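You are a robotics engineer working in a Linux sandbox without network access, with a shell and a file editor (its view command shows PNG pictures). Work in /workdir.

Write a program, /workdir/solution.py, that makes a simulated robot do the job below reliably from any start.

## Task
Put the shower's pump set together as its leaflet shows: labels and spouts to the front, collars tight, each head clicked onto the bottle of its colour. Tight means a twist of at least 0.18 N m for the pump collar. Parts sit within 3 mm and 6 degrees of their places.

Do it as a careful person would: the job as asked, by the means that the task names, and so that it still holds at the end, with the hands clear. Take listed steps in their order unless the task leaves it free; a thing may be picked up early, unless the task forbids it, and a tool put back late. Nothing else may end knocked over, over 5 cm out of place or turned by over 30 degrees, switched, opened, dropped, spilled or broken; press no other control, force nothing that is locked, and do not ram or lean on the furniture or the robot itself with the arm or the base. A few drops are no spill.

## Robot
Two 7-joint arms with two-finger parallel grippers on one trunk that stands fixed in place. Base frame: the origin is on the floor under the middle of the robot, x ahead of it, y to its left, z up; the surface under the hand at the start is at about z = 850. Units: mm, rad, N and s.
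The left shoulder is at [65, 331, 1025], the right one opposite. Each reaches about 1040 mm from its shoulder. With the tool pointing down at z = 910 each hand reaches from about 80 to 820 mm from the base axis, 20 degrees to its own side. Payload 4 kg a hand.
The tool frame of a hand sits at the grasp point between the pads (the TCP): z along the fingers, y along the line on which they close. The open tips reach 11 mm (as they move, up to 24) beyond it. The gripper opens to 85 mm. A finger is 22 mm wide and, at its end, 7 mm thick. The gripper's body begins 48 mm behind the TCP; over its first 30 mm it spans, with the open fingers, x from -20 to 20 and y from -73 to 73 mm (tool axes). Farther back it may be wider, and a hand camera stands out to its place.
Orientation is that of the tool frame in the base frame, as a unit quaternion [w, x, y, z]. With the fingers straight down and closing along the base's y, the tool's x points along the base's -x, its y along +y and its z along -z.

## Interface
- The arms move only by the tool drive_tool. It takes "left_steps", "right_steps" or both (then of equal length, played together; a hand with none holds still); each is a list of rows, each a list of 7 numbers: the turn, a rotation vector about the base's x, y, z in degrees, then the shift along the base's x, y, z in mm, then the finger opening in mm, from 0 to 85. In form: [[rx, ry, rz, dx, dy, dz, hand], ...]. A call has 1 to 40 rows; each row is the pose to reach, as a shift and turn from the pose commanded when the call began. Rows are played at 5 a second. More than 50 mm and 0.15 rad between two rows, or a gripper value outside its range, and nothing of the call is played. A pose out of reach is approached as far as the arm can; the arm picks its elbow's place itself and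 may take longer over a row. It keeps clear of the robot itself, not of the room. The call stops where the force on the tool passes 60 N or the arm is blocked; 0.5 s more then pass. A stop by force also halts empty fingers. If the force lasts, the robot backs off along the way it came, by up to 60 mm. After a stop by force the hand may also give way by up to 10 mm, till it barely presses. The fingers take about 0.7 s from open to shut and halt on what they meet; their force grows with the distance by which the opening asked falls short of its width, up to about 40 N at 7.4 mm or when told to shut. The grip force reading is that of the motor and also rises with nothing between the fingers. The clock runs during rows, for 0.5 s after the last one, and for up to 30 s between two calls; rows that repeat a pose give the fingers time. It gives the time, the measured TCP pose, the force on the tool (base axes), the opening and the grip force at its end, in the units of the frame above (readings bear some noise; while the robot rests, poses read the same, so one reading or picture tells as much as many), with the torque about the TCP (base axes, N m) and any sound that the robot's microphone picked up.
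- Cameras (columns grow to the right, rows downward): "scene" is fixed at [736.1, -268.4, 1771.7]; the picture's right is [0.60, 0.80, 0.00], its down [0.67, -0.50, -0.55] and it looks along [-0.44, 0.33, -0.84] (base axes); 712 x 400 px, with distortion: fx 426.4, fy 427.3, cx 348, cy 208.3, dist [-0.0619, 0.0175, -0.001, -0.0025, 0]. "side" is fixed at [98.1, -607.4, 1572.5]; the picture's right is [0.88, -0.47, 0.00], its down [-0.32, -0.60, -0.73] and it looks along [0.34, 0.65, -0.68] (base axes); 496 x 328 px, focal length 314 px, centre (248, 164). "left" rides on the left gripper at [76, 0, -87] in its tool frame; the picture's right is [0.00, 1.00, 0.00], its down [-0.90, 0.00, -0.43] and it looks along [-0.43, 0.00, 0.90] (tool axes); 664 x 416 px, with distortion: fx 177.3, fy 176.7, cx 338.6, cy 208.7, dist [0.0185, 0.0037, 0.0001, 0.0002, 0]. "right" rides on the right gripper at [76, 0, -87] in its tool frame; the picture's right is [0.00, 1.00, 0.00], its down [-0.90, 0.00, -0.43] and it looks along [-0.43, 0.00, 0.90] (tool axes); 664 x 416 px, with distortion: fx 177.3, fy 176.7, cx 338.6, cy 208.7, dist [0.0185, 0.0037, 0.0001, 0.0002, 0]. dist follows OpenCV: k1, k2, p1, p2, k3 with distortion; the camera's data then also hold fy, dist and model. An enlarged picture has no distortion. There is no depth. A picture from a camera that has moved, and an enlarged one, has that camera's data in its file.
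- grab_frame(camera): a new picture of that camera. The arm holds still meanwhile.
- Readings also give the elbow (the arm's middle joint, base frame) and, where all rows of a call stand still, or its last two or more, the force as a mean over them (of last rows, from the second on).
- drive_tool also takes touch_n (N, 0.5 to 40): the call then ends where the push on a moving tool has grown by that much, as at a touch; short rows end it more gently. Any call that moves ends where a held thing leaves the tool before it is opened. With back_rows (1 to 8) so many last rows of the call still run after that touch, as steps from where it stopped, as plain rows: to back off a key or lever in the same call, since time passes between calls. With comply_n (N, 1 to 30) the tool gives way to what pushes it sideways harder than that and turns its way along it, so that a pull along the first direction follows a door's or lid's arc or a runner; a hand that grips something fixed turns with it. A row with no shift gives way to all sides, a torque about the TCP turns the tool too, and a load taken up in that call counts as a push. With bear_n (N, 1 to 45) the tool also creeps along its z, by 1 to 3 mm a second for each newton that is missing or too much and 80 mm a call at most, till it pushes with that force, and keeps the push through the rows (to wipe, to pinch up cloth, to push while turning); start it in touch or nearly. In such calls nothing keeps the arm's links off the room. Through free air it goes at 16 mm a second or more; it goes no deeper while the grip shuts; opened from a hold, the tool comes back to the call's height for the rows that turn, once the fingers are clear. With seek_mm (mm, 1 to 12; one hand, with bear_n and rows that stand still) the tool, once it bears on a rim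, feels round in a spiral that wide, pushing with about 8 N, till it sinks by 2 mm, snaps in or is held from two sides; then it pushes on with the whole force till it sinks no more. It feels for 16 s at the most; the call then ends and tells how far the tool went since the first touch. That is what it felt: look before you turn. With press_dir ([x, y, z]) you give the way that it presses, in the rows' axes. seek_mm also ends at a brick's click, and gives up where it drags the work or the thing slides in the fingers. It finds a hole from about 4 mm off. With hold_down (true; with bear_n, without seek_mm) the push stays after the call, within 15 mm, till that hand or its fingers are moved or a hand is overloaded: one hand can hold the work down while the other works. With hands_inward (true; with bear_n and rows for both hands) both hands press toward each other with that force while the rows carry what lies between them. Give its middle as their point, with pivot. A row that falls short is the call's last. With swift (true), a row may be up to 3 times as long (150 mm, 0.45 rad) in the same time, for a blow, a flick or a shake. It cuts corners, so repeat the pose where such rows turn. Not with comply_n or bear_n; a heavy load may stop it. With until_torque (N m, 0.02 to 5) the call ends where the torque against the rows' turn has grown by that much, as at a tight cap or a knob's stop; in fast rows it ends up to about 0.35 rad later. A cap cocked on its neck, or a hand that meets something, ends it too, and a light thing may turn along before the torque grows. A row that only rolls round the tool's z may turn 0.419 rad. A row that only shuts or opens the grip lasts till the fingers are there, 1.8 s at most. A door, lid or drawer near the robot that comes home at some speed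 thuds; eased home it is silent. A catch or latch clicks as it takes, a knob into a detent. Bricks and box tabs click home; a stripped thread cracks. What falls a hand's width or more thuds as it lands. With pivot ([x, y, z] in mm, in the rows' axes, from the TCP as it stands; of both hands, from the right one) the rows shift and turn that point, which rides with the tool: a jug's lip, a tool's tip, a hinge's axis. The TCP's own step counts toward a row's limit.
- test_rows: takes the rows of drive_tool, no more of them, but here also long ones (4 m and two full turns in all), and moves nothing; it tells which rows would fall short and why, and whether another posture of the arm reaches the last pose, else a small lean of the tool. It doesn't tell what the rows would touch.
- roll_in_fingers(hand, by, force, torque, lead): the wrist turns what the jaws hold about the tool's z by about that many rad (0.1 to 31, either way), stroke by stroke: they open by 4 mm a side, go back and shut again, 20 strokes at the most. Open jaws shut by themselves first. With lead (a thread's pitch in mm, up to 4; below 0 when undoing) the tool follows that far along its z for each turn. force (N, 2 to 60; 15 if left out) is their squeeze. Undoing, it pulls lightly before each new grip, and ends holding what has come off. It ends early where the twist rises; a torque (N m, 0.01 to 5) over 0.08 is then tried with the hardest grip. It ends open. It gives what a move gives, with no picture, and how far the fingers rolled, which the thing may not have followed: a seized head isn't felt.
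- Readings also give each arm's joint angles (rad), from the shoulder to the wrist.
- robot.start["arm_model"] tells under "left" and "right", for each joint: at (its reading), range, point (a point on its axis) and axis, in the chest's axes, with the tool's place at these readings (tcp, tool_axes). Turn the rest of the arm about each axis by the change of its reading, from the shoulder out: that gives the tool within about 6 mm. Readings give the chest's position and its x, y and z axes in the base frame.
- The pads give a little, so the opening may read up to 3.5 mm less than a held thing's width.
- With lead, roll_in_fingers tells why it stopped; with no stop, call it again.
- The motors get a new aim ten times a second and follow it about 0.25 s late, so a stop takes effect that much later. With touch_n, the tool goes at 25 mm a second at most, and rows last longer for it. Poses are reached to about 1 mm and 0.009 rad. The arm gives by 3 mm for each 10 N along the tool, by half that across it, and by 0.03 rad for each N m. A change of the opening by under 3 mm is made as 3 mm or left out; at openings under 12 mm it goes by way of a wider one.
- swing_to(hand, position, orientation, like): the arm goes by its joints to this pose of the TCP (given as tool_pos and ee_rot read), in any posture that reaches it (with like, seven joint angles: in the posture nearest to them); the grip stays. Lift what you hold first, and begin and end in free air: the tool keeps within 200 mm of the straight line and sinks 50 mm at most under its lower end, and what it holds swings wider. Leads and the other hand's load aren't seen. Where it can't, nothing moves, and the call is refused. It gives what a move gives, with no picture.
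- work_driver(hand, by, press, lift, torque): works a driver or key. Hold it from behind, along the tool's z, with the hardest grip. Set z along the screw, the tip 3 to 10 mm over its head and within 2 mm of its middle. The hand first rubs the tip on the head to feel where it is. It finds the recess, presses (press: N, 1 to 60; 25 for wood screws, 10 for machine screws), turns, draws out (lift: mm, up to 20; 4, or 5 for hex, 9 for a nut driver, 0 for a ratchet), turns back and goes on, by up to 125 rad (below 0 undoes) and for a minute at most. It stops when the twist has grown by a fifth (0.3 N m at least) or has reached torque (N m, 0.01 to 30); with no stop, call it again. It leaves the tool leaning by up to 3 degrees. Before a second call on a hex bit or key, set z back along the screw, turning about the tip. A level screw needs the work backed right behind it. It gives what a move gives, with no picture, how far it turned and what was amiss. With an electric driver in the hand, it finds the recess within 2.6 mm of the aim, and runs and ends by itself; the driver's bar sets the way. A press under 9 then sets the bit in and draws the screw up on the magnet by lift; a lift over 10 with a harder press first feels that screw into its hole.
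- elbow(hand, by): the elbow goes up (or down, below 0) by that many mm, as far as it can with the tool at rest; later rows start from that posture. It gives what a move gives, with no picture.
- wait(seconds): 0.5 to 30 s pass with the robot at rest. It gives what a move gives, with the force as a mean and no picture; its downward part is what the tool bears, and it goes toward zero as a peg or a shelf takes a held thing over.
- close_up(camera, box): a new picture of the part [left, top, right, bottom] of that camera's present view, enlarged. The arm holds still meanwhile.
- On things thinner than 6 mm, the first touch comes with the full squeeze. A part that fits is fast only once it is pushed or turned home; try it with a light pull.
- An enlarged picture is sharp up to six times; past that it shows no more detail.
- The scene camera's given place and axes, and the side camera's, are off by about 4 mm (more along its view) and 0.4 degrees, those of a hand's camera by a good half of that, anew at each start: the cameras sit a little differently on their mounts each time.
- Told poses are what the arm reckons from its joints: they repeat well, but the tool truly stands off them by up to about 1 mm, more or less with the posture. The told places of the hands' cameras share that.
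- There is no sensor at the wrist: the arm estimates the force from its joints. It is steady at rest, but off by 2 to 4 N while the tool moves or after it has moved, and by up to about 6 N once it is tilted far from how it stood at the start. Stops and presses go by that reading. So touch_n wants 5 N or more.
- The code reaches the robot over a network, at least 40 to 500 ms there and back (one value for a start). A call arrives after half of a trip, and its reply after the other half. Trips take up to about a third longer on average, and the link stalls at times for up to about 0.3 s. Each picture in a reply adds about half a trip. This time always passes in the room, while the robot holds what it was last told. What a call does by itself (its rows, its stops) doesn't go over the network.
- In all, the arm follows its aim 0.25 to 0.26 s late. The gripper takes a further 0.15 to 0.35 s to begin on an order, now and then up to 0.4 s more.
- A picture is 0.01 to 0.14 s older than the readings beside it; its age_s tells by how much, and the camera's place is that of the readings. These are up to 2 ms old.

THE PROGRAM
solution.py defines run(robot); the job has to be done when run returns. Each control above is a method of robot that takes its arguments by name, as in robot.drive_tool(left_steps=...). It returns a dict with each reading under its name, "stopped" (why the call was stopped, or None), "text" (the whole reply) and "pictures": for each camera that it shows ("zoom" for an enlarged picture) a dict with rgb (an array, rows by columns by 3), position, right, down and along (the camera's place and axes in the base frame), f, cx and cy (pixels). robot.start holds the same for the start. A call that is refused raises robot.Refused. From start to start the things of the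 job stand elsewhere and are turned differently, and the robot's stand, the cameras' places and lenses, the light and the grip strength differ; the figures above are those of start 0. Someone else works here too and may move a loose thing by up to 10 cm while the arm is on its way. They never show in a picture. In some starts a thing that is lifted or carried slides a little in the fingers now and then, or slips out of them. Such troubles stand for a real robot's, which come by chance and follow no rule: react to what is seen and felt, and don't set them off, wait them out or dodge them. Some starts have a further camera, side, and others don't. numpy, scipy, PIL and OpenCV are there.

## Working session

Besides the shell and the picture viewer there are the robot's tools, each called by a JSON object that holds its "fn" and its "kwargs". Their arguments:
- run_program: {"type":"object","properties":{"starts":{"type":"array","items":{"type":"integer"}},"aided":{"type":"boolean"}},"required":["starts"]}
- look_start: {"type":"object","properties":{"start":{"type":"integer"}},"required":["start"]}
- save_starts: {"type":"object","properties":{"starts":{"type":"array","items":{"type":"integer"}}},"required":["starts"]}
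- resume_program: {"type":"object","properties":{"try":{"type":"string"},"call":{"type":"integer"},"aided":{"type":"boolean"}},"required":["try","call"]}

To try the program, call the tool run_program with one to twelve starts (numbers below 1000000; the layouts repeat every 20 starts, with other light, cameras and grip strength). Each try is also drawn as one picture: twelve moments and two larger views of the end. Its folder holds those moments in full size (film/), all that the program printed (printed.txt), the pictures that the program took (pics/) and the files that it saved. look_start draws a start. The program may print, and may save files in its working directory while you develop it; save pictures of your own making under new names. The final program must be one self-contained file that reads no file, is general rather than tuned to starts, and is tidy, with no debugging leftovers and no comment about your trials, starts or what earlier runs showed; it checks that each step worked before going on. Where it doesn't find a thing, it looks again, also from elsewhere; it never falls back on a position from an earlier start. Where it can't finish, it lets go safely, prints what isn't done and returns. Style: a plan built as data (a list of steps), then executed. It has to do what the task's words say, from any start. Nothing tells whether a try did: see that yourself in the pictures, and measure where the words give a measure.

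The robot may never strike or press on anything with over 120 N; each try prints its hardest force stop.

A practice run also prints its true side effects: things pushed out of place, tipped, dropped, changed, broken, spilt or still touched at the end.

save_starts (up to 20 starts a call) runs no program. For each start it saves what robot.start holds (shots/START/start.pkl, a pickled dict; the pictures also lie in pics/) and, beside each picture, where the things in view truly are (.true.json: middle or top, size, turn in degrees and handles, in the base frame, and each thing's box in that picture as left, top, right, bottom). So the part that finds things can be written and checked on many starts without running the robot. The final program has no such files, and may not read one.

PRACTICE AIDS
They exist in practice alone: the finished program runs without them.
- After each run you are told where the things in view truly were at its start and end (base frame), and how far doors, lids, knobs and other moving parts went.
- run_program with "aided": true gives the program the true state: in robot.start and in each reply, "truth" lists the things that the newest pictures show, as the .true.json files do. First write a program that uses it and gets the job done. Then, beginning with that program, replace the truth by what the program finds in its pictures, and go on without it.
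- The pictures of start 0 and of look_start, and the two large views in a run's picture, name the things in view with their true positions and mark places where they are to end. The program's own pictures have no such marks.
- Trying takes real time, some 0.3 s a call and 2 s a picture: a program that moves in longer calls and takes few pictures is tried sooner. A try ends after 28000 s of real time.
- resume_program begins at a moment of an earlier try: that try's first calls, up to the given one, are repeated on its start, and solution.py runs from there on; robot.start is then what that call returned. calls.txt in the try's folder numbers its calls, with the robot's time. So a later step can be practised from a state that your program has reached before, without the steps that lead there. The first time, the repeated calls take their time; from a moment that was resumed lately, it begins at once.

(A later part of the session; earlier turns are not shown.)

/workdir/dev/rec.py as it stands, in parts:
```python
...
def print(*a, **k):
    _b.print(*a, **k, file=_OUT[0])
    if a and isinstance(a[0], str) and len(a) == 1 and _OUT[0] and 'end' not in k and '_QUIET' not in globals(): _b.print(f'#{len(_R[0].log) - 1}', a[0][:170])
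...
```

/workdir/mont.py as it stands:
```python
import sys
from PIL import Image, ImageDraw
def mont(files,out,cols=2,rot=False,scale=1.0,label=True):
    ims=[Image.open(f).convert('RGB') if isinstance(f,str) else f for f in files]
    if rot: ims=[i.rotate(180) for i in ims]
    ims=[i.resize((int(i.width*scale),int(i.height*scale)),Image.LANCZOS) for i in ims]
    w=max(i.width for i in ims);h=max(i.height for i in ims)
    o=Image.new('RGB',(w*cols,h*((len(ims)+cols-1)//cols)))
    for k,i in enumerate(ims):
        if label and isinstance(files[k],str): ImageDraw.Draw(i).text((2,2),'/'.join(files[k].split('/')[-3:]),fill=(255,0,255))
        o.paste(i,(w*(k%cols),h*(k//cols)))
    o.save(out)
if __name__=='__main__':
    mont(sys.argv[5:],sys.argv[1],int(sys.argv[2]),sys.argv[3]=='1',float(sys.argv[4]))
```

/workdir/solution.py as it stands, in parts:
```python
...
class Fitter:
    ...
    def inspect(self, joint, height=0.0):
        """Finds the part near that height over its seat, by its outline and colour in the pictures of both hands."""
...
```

View /workdir/v/a.png

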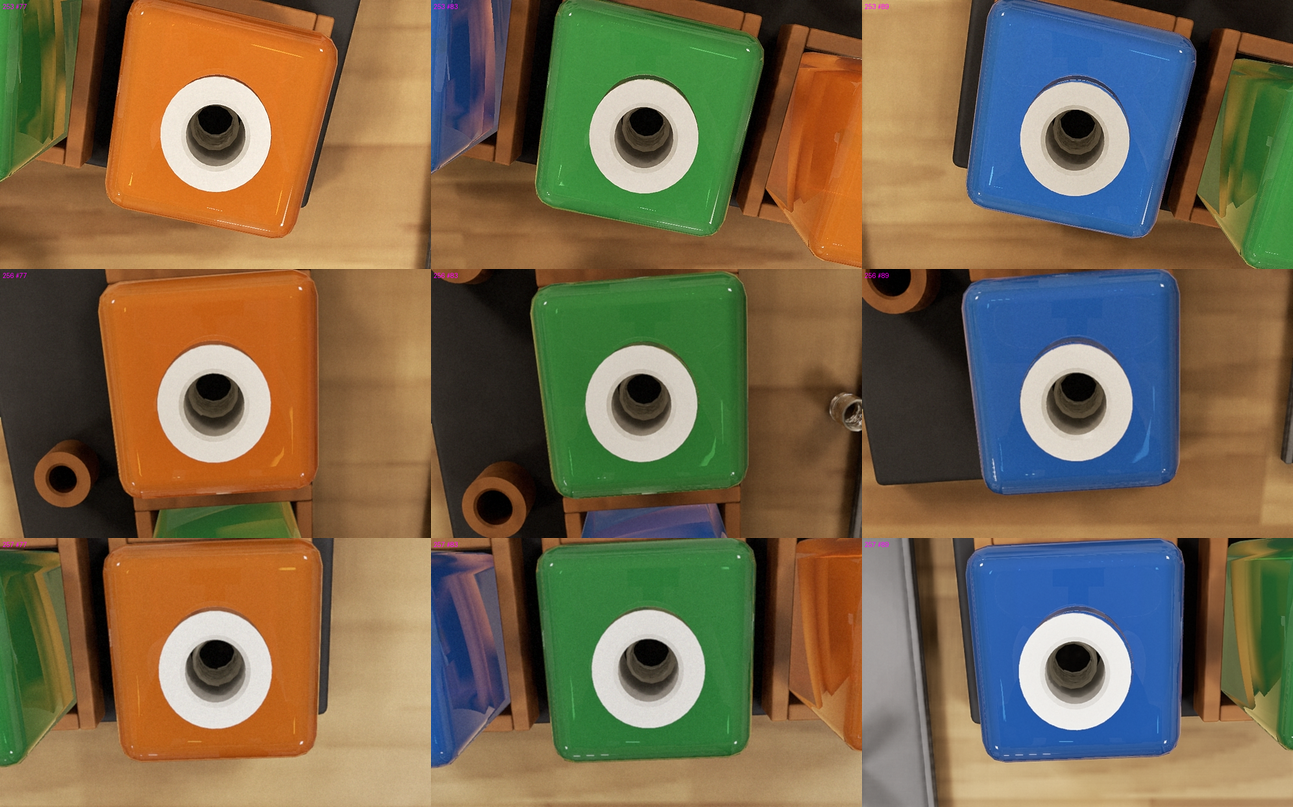

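{"fn": "run_program", "kwargs": {"starts": [259,260,261,262,263,264,265,266,267,268], "aided": false}}

```text
start 259: the program ran to its end; ended at 1422 s after 627 calls; force stops 0; side effects: none; picture: runs/058_start259/film.png
truly, at the start (base frame, mm): shower caddy base middle [327.0, 61.0, 872.0], turned 9.0 degrees; pump barrel middle [351.0, 199.0, 910.0], turned -90.0 degrees; pump spring middle [275.0, -297.0, 866.0], turned 46.0 degrees; pump piston middle [380.0, -387.0, 877.0], turned 27.0 degrees; empty shampoo bottle middle [414.0, 278.0, 912.0], turned 109.0 degrees; pump barrel middle [350.0, 261.0, 910.0], turned -90.0 degrees; pump spring middle [234.0, -172.0, 861.0], turned -178.0 degrees; pump piston middle [216.0, -291.0, 872.0], turned 161.0 degrees; empty conditioner bottle middle [432.0, 376.0, 912.0], turned -90.0 degrees; pump barrel middle [351.0, 324.0, 910.0], turned -90.0 degrees; pump spring middle [465.0, -215.0, 866.0], turned -159.0 degrees; pump piston middle [319.0, -297.0, 877.0], turned 147.0 degrees; empty body wash bottle middle [432.0, 204.0, 912.0], turned -90.0 degrees; refill funnel middle [285.0, 195.0, 883.0], turned 8.0 degrees; bottle brush middle [272.0, 310.0, 908.0], turned -90.0 degrees; pump collar middle [364.0, -220.0, 865.0], turned -90.0 degrees
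truly, at the end (base frame, mm): shower caddy base middle [327.0, 61.0, 872.0], turned 9.0 degrees; pump barrel middle [399.0, 97.0, 929.0], turned -92.0 degrees; pump spring middle [248.0, 73.0, 957.0], turned 49.0 degrees; pump piston middle [324.0, 85.0, 989.0], turned 82.0 degrees; empty shampoo bottle middle [248.0, 73.0, 925.0], turned 10.0 degrees; pump barrel middle [248.0, 73.0, 929.0], turned -85.0 degrees; pump spring middle [399.0, 97.0, 957.0], turned 179.0 degrees; pump piston middle [399.0, 97.0, 990.0], turned 169.0 degrees; empty conditioner bottle middle [324.0, 85.0, 925.0], turned 9.0 degrees; pump barrel middle [324.0, 85.0, 929.0], turned -95.0 degrees; pump spring middle [324.0, 85.0, 957.0], turned 177.0 degrees; pump piston middle [249.0, 73.0, 989.0], turned 150.0 degrees; empty body wash bottle middle [399.0, 97.0, 925.0], turned 10.0 degrees; refill funnel middle [293.0, 22.0, 896.0], turned -67.0 degrees; bottle brush middle [377.0, 35.0, 921.0], turned -66.0 degrees; pump collar middle [324.0, 85.0, 981.0], turned 68.0 degrees
Could not yet insert the piston of the green bottle: the right arm was stopped: stopped in row 11 (right hand): the held thing left the tool; the commanded pose is now the measured one.

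start 260: the program ran to its end; ended at 1654 s after 736 calls; force stops 0; side effects: none; picture: runs/058_start260/film.png
truly, at the start (base frame, mm): shower caddy base middle [408.0, 68.0, 872.0], turned -96.0 degrees; pump barrel middle [350.0, 302.0, 910.0], turned -89.0 degrees; pump spring middle [404.0, -328.0, 866.0], turned 162.0 degrees; pump piston middle [361.0, -289.0, 877.0], turned -56.0 degrees; empty shampoo bottle middle [431.0, 394.0, 912.0], turned -89.0 degrees; pump barrel middle [349.0, 365.0, 910.0], turned -89.0 degrees; pump spring middle [261.0, -326.0, 866.0], turned -31.0 degrees; pump piston middle [276.0, -167.0, 877.0], turned 28.0 degrees; empty conditioner bottle middle [430.0, 480.0, 912.0], turned -89.0 degrees; pump barrel middle [350.0, 427.0, 910.0], turned -89.0 degrees; pump spring middle [295.0, -106.0, 866.0], turned 29.0 degrees; pump piston middle [215.0, -104.0, 872.0], turned 8.0 degrees; empty body wash bottle middle [432.0, 308.0, 912.0], turned -89.0 degrees; refill funnel middle [286.0, 191.0, 878.0], turned 48.0 degrees; bottle brush middle [271.0, 412.0, 908.0], turned -89.0 degrees; pump collar middle [364.0, -120.0, 865.0], turned -90.0 degrees
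truly, at the end (base frame, mm): shower caddy base middle [408.0, 68.0, 872.0], turned -96.0 degrees; pump barrel middle [441.0, 141.0, 929.0], turned -93.0 degrees; pump spring middle [424.0, -9.0, 957.0], turned 167.0 degrees; pump piston middle [441.0, 141.0, 990.0], turned -53.0 degrees; empty shampoo bottle middle [440.0, 141.0, 925.0], turned -96.0 degrees; pump barrel middle [432.0, 66.0, 929.0], turned -89.0 degrees; pump piston middle [432.0, 67.0, 989.0], turned 53.0 degrees; empty conditioner bottle middle [432.0, 66.0, 925.0], turned -94.0 degrees; pump barrel middle [425.0, -9.0, 929.0], turned -84.0 degrees; pump spring middle [432.0, 66.0, 957.0], turned 22.0 degrees; pump piston middle [425.0, -9.0, 989.0], turned 10.0 degrees; empty body wash bottle middle [425.0, -9.0, 925.0], turned -94.0 degrees; refill funnel middle [378.0, 112.0, 896.0], turned 50.0 degrees; bottle brush middle [371.0, 27.0, 921.0], turned 180.0 degrees; pump collar middle [440.0, 141.0, 981.0], turned 77.0 degrees; orange pump head middle [426.0, 143.0, 1012.0], turned -96.0 degrees
Could not yet insert the orange bottle: the left arm was stopped: stopped in row 3 (left hand): the held thing left the tool; the commanded pose is now the measured one.
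Could not yet insert the green bottle: the left arm was stopped: stopped in row 5 (left hand): the held thing left the tool; the commanded pose is now the measured one.
Could not yet insert the green bottle: the green bottle had to be stood up.

start 261: the program ran to its end; ended at 1603 s after 691 calls; force stops 0; side effects: none; picture: runs/058_start261/film.png
truly, at the start (base frame, mm): shower caddy base middle [370.0, 72.0, 872.0], turned -90.0 degrees; pump barrel middle [351.0, 249.0, 910.0], turned -90.0 degrees; pump spring middle [235.0, -147.0, 866.0], turned 173.0 degrees; pump piston middle [217.0, -202.0, 872.0], turned -136.0 degrees; empty shampoo bottle middle [432.0, 340.0, 912.0], turned -90.0 degrees; pump barrel middle [350.0, 311.0, 910.0], turned -90.0 degrees; pump spring middle [320.0, -243.0, 866.0], turned 66.0 degrees; pump piston middle [270.0, -328.0, 877.0], turned 138.0 degrees; empty conditioner bottle middle [432.0, 426.0, 912.0], turned -90.0 degrees; pump barrel middle [351.0, 375.0, 910.0], turned -90.0 degrees; pump spring middle [430.0, -399.0, 861.0], turned -158.0 degrees; pump piston middle [318.0, -347.0, 877.0], turned 26.0 degrees; empty body wash bottle middle [415.0, 255.0, 912.0], turned -164.0 degrees; refill funnel middle [237.0, 147.0, 878.0], turned -36.0 degrees; bottle brush middle [272.0, 360.0, 908.0], turned -90.0 degrees; pump collar middle [364.0, -170.0, 865.0], turned -90.0 degrees
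truly, at the end (base frame, mm): shower caddy base middle [370.0, 72.0, 872.0], turned -90.0 degrees; pump barrel middle [394.0, -3.0, 929.0], turned -67.0 degrees; pump spring middle [394.0, 73.0, 957.0], turned 147.0 degrees; pump piston middle [394.0, -3.0, 990.0], turned -134.0 degrees; empty shampoo bottle middle [395.0, 149.0, 925.0], turned -90.0 degrees; pump barrel middle [394.0, 72.0, 929.0], turned -84.0 degrees; pump spring middle [395.0, 149.0, 957.0], turned 95.0 degrees; pump piston middle [394.0, 73.0, 990.0], turned 133.0 degrees; empty conditioner bottle middle [394.0, 73.0, 925.0], turned -90.0 degrees; pump barrel middle [394.0, 149.0, 929.0], turned -96.0 degrees; pump piston middle [394.0, 149.0, 989.0], turned 37.0 degrees; empty body wash bottle middle [394.0, -3.0, 925.0], turned -89.0 degrees; refill funnel middle [336.0, 113.0, 896.0], turned -36.0 degrees; bottle brush middle [335.0, 28.0, 921.0], turned -174.0 degrees; pump collar middle [395.0, 149.0, 981.0], turned 73.0 degrees; orange pump head middle [380.0, 149.0, 1012.0], turned -90.0 degrees
Could not yet insert the green bottle: the left arm was stopped: stopped in row 4 (left hand): the held thing left the tool; the commanded pose is now the measured one.
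Could not yet insert the green head of the green bottle: the right arm was stopped: stopped in row 6 (right hand): the held thing left the tool; the commanded pose is now the measured one.
Could not yet insert the green head of the green bottle: the green head cannot be passed to the other hand.

start 262: the program ran to its end; ended at 1285 s after 579 calls; force stops 0; side effects: none; picture: runs/058_start262/film.png
truly, at the start (base frame, mm): shower caddy base middle [352.0, -48.0, 872.0], turned -18.0 degrees; pump barrel middle [351.0, 198.0, 910.0], turned -89.0 degrees; pump spring middle [313.0, -287.0, 866.0], turned 2.0 degrees; pump piston middle [216.0, -206.0, 872.0], turned -102.0 degrees; empty shampoo bottle middle [430.0, 290.0, 912.0], turned -89.0 degrees; pump barrel middle [349.0, 261.0, 910.0], turned -89.0 degrees; pump spring middle [264.0, -377.0, 866.0], turned 172.0 degrees; pump piston middle [318.0, -405.0, 877.0], turned 153.0 degrees; empty conditioner bottle middle [428.0, 376.0, 912.0], turned -89.0 degrees; pump barrel middle [349.0, 323.0, 910.0], turned -89.0 degrees; pump spring middle [264.0, -287.0, 866.0], turned 83.0 degrees; pump piston middle [406.0, -425.0, 877.0], turned 78.0 degrees; empty body wash bottle middle [432.0, 205.0, 912.0], turned -89.0 degrees; refill funnel middle [210.0, 298.0, 878.0], turned -69.0 degrees; bottle brush middle [270.0, 307.0, 908.0], turned -89.0 degrees; pump collar middle [364.0, -220.0, 865.0], turned -90.0 degrees
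truly, at the end (base frame, mm): shower caddy base middle [352.0, -48.0, 872.0], turned -18.0 degrees; pump barrel middle [359.0, -24.0, 929.0], turned -86.0 degrees; pump spring middle [288.0, 0.0, 957.0], turned 16.0 degrees; pump piston middle [359.0, -24.0, 990.0], turned -104.0 degrees; empty shampoo bottle middle [287.0, -1.0, 925.0], turned -17.0 degrees; pump barrel middle [431.0, -49.0, 929.0], turned -84.0 degrees; pump spring middle [432.0, -49.0, 957.0], turned 165.0 degrees; pump piston middle [288.0, 0.0, 989.0], turned 152.0 degrees; empty conditioner bottle middle [359.0, -25.0, 925.0], turned -17.0 degrees; pump barrel middle [288.0, -1.0, 929.0], turned -106.0 degrees; pump spring middle [359.0, -24.0, 957.0], turned 61.0 degrees; pump piston middle [432.0, -49.0, 989.0], turned 82.0 degrees; empty body wash bottle middle [432.0, -48.0, 925.0], turned -17.0 degrees; refill funnel middle [303.0, -67.0, 896.0], turned -165.0 degrees; bottle brush middle [383.0, -94.0, 921.0], turned -93.0 degrees; pump collar middle [287.0, -1.0, 981.0], turned 52.0 degrees

start 263: the program ran to its end; ended at 1377 s after 627 calls; force stops 0; side effects: none; picture: runs/058_start263/film.png
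truly, at the start (base frame, mm): shower caddy base middle [447.0, 134.0, 872.0], turned -18.0 degrees; pump barrel middle [451.0, 299.0, 910.0], turned -90.0 degrees; pump spring middle [319.0, -79.0, 861.0], turned 146.0 degrees; pump piston middle [374.0, -208.0, 877.0], turned -23.0 degrees; empty shampoo bottle middle [532.0, 390.0, 912.0], turned -90.0 degrees; pump barrel middle [450.0, 361.0, 910.0], turned -90.0 degrees; pump spring middle [585.0, -182.0, 861.0], turned 23.0 degrees; pump piston middle [401.0, -70.0, 872.0], turned -150.0 degrees; empty conditioner bottle middle [532.0, 476.0, 912.0], turned -90.0 degrees; pump barrel middle [451.0, 424.0, 910.0], turned -90.0 degrees; pump spring middle [389.0, -291.0, 866.0], turned 51.0 degrees; pump piston middle [469.0, -311.0, 877.0], turned 33.0 degrees; empty body wash bottle middle [532.0, 304.0, 912.0], turned -90.0 degrees; refill funnel middle [320.0, 370.0, 878.0], turned -114.0 degrees; bottle brush middle [372.0, 410.0, 908.0], turned -90.0 degrees; pump collar middle [464.0, -120.0, 865.0], turned -90.0 degrees
truly, at the end (base frame, mm): shower caddy base middle [447.0, 134.0, 872.0], turned -18.0 degrees; pump barrel middle [526.0, 133.0, 929.0], turned -89.0 degrees; pump spring middle [526.0, 133.0, 957.0], turned 139.0 degrees; pump piston middle [527.0, 133.0, 990.0], turned -27.0 degrees; empty shampoo bottle middle [382.0, 180.0, 925.0], turned -17.0 degrees; pump barrel middle [382.0, 180.0, 929.0], turned -86.0 degrees; pump spring middle [454.0, 157.0, 957.0], turned 7.0 degrees; pump piston middle [455.0, 156.0, 990.0], turned -153.0 degrees; empty conditioner bottle middle [455.0, 156.0, 925.0], turned -18.0 degrees; pump barrel middle [455.0, 157.0, 929.0], turned -87.0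 degrees; pump spring middle [381.0, 180.0, 957.0], turned 32.0 degrees; pump piston middle [382.0, 180.0, 990.0], turned 32.0 degrees; empty body wash bottle middle [527.0, 133.0, 925.0], turned -18.0 degrees; refill funnel middle [399.0, 113.0, 896.0], turned -37.0 degrees; bottle brush middle [479.0, 87.0, 921.0], turned -93.0 degrees; pump collar middle [382.0, 180.0, 981.0], turned 73.0 degrees
Could not yet insert the collar of the blue bottle: the fingers did not get hold of the collar.

start 264: the program ran to its end; ended at 1333 s after 604 calls; force stops 0; side effects: none; picture: runs/058_start264/film.png
truly, at the start (base frame, mm): shower caddy base middle [396.0, -57.0, 872.0], turned -45.0 degrees; pump barrel middle [401.0, 149.0, 910.0], turned -90.0 degrees; pump spring middle [534.0, -337.0, 861.0], turned 41.0 degrees; pump piston middle [314.0, -438.0, 877.0], turned -62.0 degrees; empty shampoo bottle middle [482.0, 240.0, 912.0], turned -90.0 degrees; pump barrel middle [400.0, 212.0, 910.0], turned -90.0 degrees; pump spring middle [456.0, -222.0, 861.0], turned 137.0 degrees; pump piston middle [346.0, -249.0, 877.0], turned -141.0 degrees; empty conditioner bottle middle [482.0, 326.0, 912.0], turned -90.0 degrees; pump barrel middle [401.0, 275.0, 910.0], turned -90.0 degrees; pump spring middle [506.0, -448.0, 866.0], turned -99.0 degrees; pump piston middle [369.0, -425.0, 877.0], turned -55.0 degrees; empty body wash bottle middle [482.0, 154.0, 912.0], turned -90.0 degrees; refill funnel middle [283.0, 163.0, 883.0], turned -15.0 degrees; bottle brush middle [322.0, 260.0, 908.0], turned -90.0 degrees; pump collar middle [413.0, -255.0, 865.0], turned 31.0 degrees
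truly, at the end (base frame, mm): shower caddy base middle [396.0, -57.0, 872.0], turned -45.0 degrees; pump barrel middle [413.0, -40.0, 929.0], turned -81.0 degrees; pump spring middle [413.0, -39.0, 957.0], turned 51.0 degrees; pump piston middle [360.0, 14.0, 989.0], turned -53.0 degrees; empty shampoo bottle middle [360.0, 14.0, 925.0], turned -45.0 degrees; pump barrel middle [360.0, 14.0, 929.0], turned -90.0 degrees; pump spring middle [467.0, -94.0, 957.0], turned 121.0 degrees; pump piston middle [467.0, -94.0, 990.0], turned -140.0 degrees; empty conditioner bottle middle [413.0, -40.0, 925.0], turned -44.0 degrees; pump barrel middle [467.0, -94.0, 929.0], turned -95.0 degrees; pump spring middle [361.0, 15.0, 957.0], turned -101.0 degrees; pump piston middle [413.0, -40.0, 990.0], turned -54.0 degrees; empty body wash bottle middle [467.0, -94.0, 925.0], turned -45.0 degrees; refill funnel middle [344.0, -53.0, 896.0], turned 28.0 degrees; bottle brush middle [404.0, -113.0, 921.0], turned -113.0 degrees; pump collar middle [467.0, -94.0, 981.0], turned -135.0 degrees

start 265: the program ran to its end; ended at 1464 s after 590 calls; force stops 0; side effects: none; picture: runs/058_start265/film.png
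truly, at the start (base frame, mm): shower caddy base middle [454.0, 54.0, 872.0], turned -106.0 degrees; pump barrel middle [453.0, 255.0, 910.0], turned -88.0 degrees; pump spring middle [334.0, -310.0, 866.0], turned -126.0 degrees; pump piston middle [419.0, -121.0, 872.0], turned 53.0 degrees; empty shampoo bottle middle [531.0, 349.0, 912.0], turned -88.0 degrees; pump barrel middle [450.0, 319.0, 910.0], turned -88.0 degrees; pump spring middle [376.0, -306.0, 866.0], turned 25.0 degrees; pump piston middle [584.0, -193.0, 872.0], turned -53.0 degrees; empty conditioner bottle middle [528.0, 435.0, 912.0], turned -88.0 degrees; pump barrel middle [449.0, 380.0, 910.0], turned -88.0 degrees; pump spring middle [394.0, -256.0, 866.0], turned -165.0 degrees; pump piston middle [468.0, -396.0, 872.0], turned 176.0 degrees; empty body wash bottle middle [534.0, 263.0, 912.0], turned -88.0 degrees; refill funnel middle [315.0, 68.0, 878.0], turned -31.0 degrees; bottle brush middle [371.0, 363.0, 908.0], turned -88.0 degrees; pump collar middle [464.0, -170.0, 865.0], turned -90.0 degrees
truly, at the end (base frame, mm): shower caddy base middle [454.0, 54.0, 872.0], turned -106.0 degrees; pump barrel middle [457.0, -26.0, 929.0], turned -91.0 degrees; pump spring middle [498.0, 120.0, 957.0], turned -151.0 degrees; pump piston middle [498.0, 121.0, 989.0], turned 57.0 degrees; empty shampoo bottle middle [498.0, 121.0, 925.0], turned -105.0 degrees; pump barrel middle [498.0, 121.0, 929.0], turned -91.0 degrees; pump spring middle [457.0, -26.0, 957.0], turned 12.0 degrees; pump piston middle [457.0, -26.0, 989.0], turned -48.0 degrees; empty conditioner bottle middle [477.0, 48.0, 925.0], turned -106.0 degrees; pump barrel middle [478.0, 48.0, 929.0], turned -89.0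 degrees; pump spring middle [477.0, 48.0, 957.0], turned -113.0 degrees; pump piston middle [477.0, 48.0, 989.0], turned 177.0 degrees; empty body wash bottle middle [456.0, -25.0, 925.0], turned -106.0 degrees; refill funnel middle [433.0, 103.0, 896.0], turned -34.0 degrees; bottle brush middle [409.0, 21.0, 921.0], turned -172.0 degrees; pump collar middle [498.0, 121.0, 981.0], turned 74.0 degrees

start 266: the program ran to its end; ended at 1362 s after 584 calls; force stops 0; side effects: none; picture: runs/058_start266/film.png
truly, at the start (base frame, mm): shower caddy base middle [396.0, -24.0, 872.0], turned -161.0 degrees; pump barrel middle [401.0, 149.0, 910.0], turned -90.0 degrees; pump spring middle [307.0, -306.0, 866.0], turned -179.0 degrees; pump piston middle [332.0, -474.0, 877.0], turned 83.0 degrees; empty shampoo bottle middle [482.0, 240.0, 912.0], turned -90.0 degrees; pump barrel middle [400.0, 212.0, 910.0], turned -90.0 degrees; pump spring middle [369.0, -222.0, 861.0], turned 21.0 degrees; pump piston middle [437.0, -454.0, 877.0], turned -104.0 degrees; empty conditioner bottle middle [467.0, 321.0, 912.0], turned -31.0 degrees; pump barrel middle [401.0, 274.0, 910.0], turned -90.0 degrees; pump spring middle [490.0, -386.0, 866.0], turned -140.0 degrees; pump piston middle [285.0, -471.0, 877.0], turned -66.0 degrees; empty body wash bottle middle [482.0, 154.0, 912.0], turned -90.0 degrees; refill funnel middle [321.0, 146.0, 883.0], turned -52.0 degrees; bottle brush middle [322.0, 260.0, 908.0], turned -90.0 degrees; pump collar middle [414.0, -270.0, 865.0], turned -90.0 degrees
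truly, at the end (base frame, mm): shower caddy base middle [396.0, -24.0, 872.0], turned -161.0 degrees; pump barrel middle [477.0, -22.0, 929.0], turned -86.0 degrees; pump spring middle [404.0, -48.0, 957.0], turned 173.0 degrees; pump piston middle [405.0, -47.0, 990.0], turned 82.0 degrees; empty shampoo bottle middle [476.0, -22.0, 925.0], turned -161.0 degrees; pump barrel middle [404.0, -47.0, 929.0], turned -89.0 degrees; pump spring middle [332.0, -72.0, 957.0], turned -2.0 degrees; pump piston middle [476.0, -22.0, 989.0], turned -100.0 degrees; empty conditioner bottle middle [405.0, -47.0, 925.0], turned -161.0 degrees; pump barrel middle [332.0, -72.0, 929.0], turned -90.0 degrees; pump spring middle [477.0, -21.0, 957.0], turned -99.0 degrees; pump piston middle [332.0, -71.0, 990.0], turned -68.0 degrees; empty body wash bottle middle [332.0, -71.0, 925.0], turned -160.0 degrees; refill funnel middle [422.0, 21.0, 896.0], turned -115.0 degrees; bottle brush middle [343.0, -7.0, 921.0], turned -54.0 degrees; pump collar middle [476.0, -22.0, 981.0], turned 11.0 degrees

start 267: the program ran to its end; ended at 1277 s after 566 calls; force stops 0; side effects: none; picture: runs/058_start267/film.png
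truly, at the start (base frame, mm): shower caddy base middle [375.0, 54.0, 872.0], turned 56.0 degrees; pump barrel middle [351.0, 249.0, 910.0], turned -90.0 degrees; pump spring middle [301.0, -256.0, 866.0], turned -90.0 degrees; pump piston middle [271.0, -322.0, 877.0], turned 28.0 degrees; empty shampoo bottle middle [432.0, 340.0, 912.0], turned -90.0 degrees; pump barrel middle [350.0, 311.0, 910.0], turned -90.0 degrees; pump spring middle [327.0, -120.0, 861.0], turned 87.0 degrees; pump piston middle [277.0, -388.0, 877.0], turned 143.0 degrees; empty conditioner bottle middle [432.0, 426.0, 912.0], turned -90.0 degrees; pump barrel middle [351.0, 374.0, 910.0], turned -90.0 degrees; pump spring middle [277.0, -226.0, 866.0], turned 129.0 degrees; pump piston middle [292.0, -352.0, 877.0], turned -48.0 degrees; empty body wash bottle middle [432.0, 254.0, 912.0], turned -90.0 degrees; refill funnel middle [206.0, 202.0, 878.0], turned -48.0 degrees; bottle brush middle [272.0, 360.0, 908.0], turned -90.0 degrees; pump collar middle [361.0, -180.0, 865.0], turned -88.0 degrees
truly, at the end (base frame, mm): shower caddy base middle [375.0, 54.0, 872.0], turned 56.0 degrees; pump barrel middle [398.0, 131.0, 929.0], turned -86.0 degrees; pump spring middle [312.0, 4.0, 957.0], turned -166.0 degrees; pump piston middle [397.0, 131.0, 989.0], turned 27.0 degrees; empty shampoo bottle middle [313.0, 4.0, 925.0], turned 57.0 degrees; pump barrel middle [355.0, 67.0, 929.0], turned -94.0 degrees; pump spring middle [398.0, 130.0, 957.0], turned 179.0 degrees; pump piston middle [313.0, 4.0, 990.0], turned 156.0 degrees; empty conditioner bottle middle [355.0, 67.0, 925.0], turned 57.0 degrees; pump barrel middle [312.0, 5.0, 929.0], turned -87.0 degrees; pump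 spring middle [355.0, 67.0, 957.0], turned 145.0 degrees; pump piston middle [355.0, 67.0, 989.0], turned -47.0 degrees; empty body wash bottle middle [397.0, 131.0, 925.0], turned 57.0 degrees; refill funnel middle [381.0, 1.0, 896.0], turned -87.0 degrees; bottle brush middle [428.0, 73.0, 921.0], turned -14.0 degrees; pump collar middle [313.0, 4.0, 981.0], turned 34.0 degrees

start 268: the program ran to its end; ended at 1326 s after 630 calls; force stops 0; side effects: none; picture: runs/058_start268/film.png
truly, at the start (base frame, mm): shower caddy base middle [378.0, -9.0, 872.0], turned 162.0 degrees; pump barrel middle [401.0, 199.0, 910.0], turned -90.0 degrees; pump spring middle [503.0, -405.0, 866.0], turned 161.0 degrees; pump piston middle [379.0, -398.0, 877.0], turned 42.0 degrees; empty shampoo bottle middle [482.0, 290.0, 912.0], turned -90.0 degrees; pump barrel middle [400.0, 261.0, 910.0], turned -90.0 degrees; pump spring middle [293.0, -364.0, 866.0], turned -59.0 degrees; pump piston middle [379.0, -269.0, 877.0], turned 83.0 degrees; empty conditioner bottle middle [482.0, 376.0, 912.0], turned -90.0 degrees; pump barrel middle [401.0, 324.0, 910.0], turned -90.0 degrees; pump spring middle [533.0, -257.0, 861.0], turned 78.0 degrees; pump piston middle [335.0, -285.0, 877.0], turned -44.0 degrees; empty body wash bottle middle [482.0, 204.0, 912.0], turned -90.0 degrees; refill funnel middle [304.0, 193.0, 883.0], turned 0.0 degrees; bottle brush middle [322.0, 310.0, 908.0], turned -90.0 degrees; pump collar middle [414.0, -220.0, 865.0], turned -90.0 degrees
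truly, at the end (base frame, mm): shower caddy base middle [378.0, -9.0, 872.0], turned 162.0 degrees; pump barrel middle [371.0, -31.0, 929.0], turned -96.0 degrees; pump spring middle [443.0, -54.0, 957.0], turned 168.0 degrees; pump piston middle [443.0, -55.0, 989.0], turned 42.0 degrees; empty shampoo bottle middle [443.0, -55.0, 925.0], turned 161.0 degrees; pump barrel middle [443.0, -55.0, 929.0], turned -89.0 degrees; pump spring middle [371.0, -31.0, 957.0], turned -51.0 degrees; pump piston middle [371.0, -31.0, 990.0], turned 74.0 degrees; empty conditioner bottle middle [371.0, -31.0, 925.0], turned 162.0 degrees; pump barrel middle [298.0, -8.0, 929.0], turned -88.0 degrees; pump spring middle [299.0, -8.0, 957.0], turned 64.0 degrees; pump piston middle [298.0, -8.0, 989.0], turned -42.0 degrees; empty body wash bottle middle [298.0, -7.0, 925.0], turned 163.0 degrees; refill funnel middle [427.0, 11.0, 896.0], turned -98.0 degrees; bottle brush middle [346.0, 38.0, 921.0], turned -93.0 degrees; pump collar middle [443.0, -55.0, 981.0], turned 74.0 degrees
Could not yet insert the spring of the orange bottle: the spring is no longer where it was.
```

```bash
cd /workdir && cmp solution.py old/final_057.py && echo same && ls -d runs/058_start* && python - <<'E'
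import glob
from mont import mont
import inspect
print(inspect.getsource(mont))
for d in sorted(glob.glob('runs/058_start*')):
    f=sorted(glob.glob(d+'/film/*'))
    print(d,len(f),f[-3:])
E
```

```text
same
runs/058_start259
runs/058_start260
runs/058_start261
runs/058_start262
runs/058_start263
runs/058_start264
runs/058_start265
runs/058_start266
runs/058_start267
runs/058_start268
def mont(files,out,cols=2,rot=False,scale=1.0,label=True):
    ims=[Image.open(f).convert('RGB') if isinstance(f,str) else f for f in files]
    if rot: ims=[i.rotate(180) for i in ims]
    ims=[i.resize((int(i.width*scale),int(i.height*scale)),Image.LANCZOS) for i in ims]
    w=max(i.width for i in ims);h=max(i.height for i in ims)
    o=Image.new('RGB',(w*cols,h*((len(ims)+cols-1)//cols)))
    for k,i in enumerate(ims):
        if label and isinstance(files[k],str): ImageDraw.Draw(i).text((2,2),'/'.join(files[k].split('/')[-3:]),fill=(255,0,255))
        o.paste(i,(w*(k%cols),h*(k//cols)))
    o.save(out)

runs/058_start259 12 ['runs/058_start259/film/09_1029s.png', 'runs/058_start259/film/10_1249s.png', 'runs/058_start259/film/11_1422s.png']
runs/058_start260 12 ['runs/058_start260/film/09_1299s.png', 'runs/058_start260/film/10_1455s.png', 'runs/058_start260/film/11_1654s.png']
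runs/058_start261 12 ['runs/058_start261/film/09_1265s.png', 'runs/058_start261/film/10_1415s.png', 'runs/058_start261/film/11_1603s.png']
runs/058_start262 12 ['runs/058_start262/film/09_994s.png', 'runs/058_start262/film/10_1105s.png', 'runs/058_start262/film/11_1285s.png']
runs/058_start263 12 ['runs/058_start263/film/09_1004s.png', 'runs/058_start263/film/10_1231s.png', 'runs/058_start263/film/11_1377s.png']
runs/058_start264 12 ['runs/058_start264/film/09_1053s.png', 'runs/058_start264/film/10_1170s.png', 'runs/058_start264/film/11_1333s.png']
runs/058_start265 12 ['runs/058_start265/film/09_1122s.png', 'runs/058_start265/film/10_1314s.png', 'runs/058_start265/film/11_1464s.png']
runs/058_start266 12 ['runs/058_start266/film/09_968s.png', 'runs/058_start266/film/10_1189s.png', 'runs/058_start266/film/11_1362s.png']
runs/058_start267 12 ['runs/058_start267/film/09_875s.png', 'runs/058_start267/film/10_1087s.png', 'runs/058_start267/film/11_1277s.png']
runs/058_start268 12 ['runs/058_start268/film/09_1014s.png', 'runs/058_start268/film/10_1186s.png', 'runs/058_start268/film/11_1326s.png']
```

```bash
cd /workdir && python - <<'E'
import glob
from mont import mont
ims=[sorted(glob.glob(d+'/film/*'))[-1] for d in sorted(glob.glob('runs/058_start*'))]
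mont(ims[:6],'v/a.png',2,False,1.0)
mont(ims[6:],'v/b.png',2,False,1.0)
E
ls runs/058_start259; tail -n 3 runs/058_start*/printed.txt | cut -c1-200
```

```text
calls.txt
film
film.png
pics
printed.txt
solution.py
==> runs/058_start259/printed.txt <==
Could not yet insert the piston of the green bottle: the right arm was stopped: stopped in row 11 (right hand): the held thing left the tool; the commanded pose is now the measured one.

==> runs/058_start260/printed.txt <==
Could not yet insert the orange bottle: the left arm was stopped: stopped in row 3 (left hand): the held thing left the tool; the commanded pose is now the measured one.
Could not yet insert the green bottle: the left arm was stopped: stopped in row 5 (left hand): the held thing left the tool; the commanded pose is now the measured one.
Could not yet insert the green bottle: the green bottle had to be stood up.

==> runs/058_start261/printed.txt <==
Could not yet insert the green bottle: the left arm was stopped: stopped in row 4 (left hand): the held thing left the tool; the commanded pose is now the measured one.
Could not yet insert the green head of the green bottle: the right arm was stopped: stopped in row 6 (right hand): the held thing left the tool; the commanded pose is now the measured one.
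Could not yet insert the green head of the green bottle: the green head cannot be passed to the other hand.

==> runs/058_start262/printed.txt <==

==> runs/058_start263/printed.txt <==
Could not yet insert the collar of the blue bottle: the fingers did not get hold of the collar.

==> runs/058_start264/printed.txt <==

==> runs/058_start265/printed.txt <==

==> runs/058_start266/printed.txt <==

==> runs/058_start267/printed.txt <==

==> runs/058_start268/printed.txt <==
Could not yet insert the spring of the orange bottle: the spring is no longer where it was.
```

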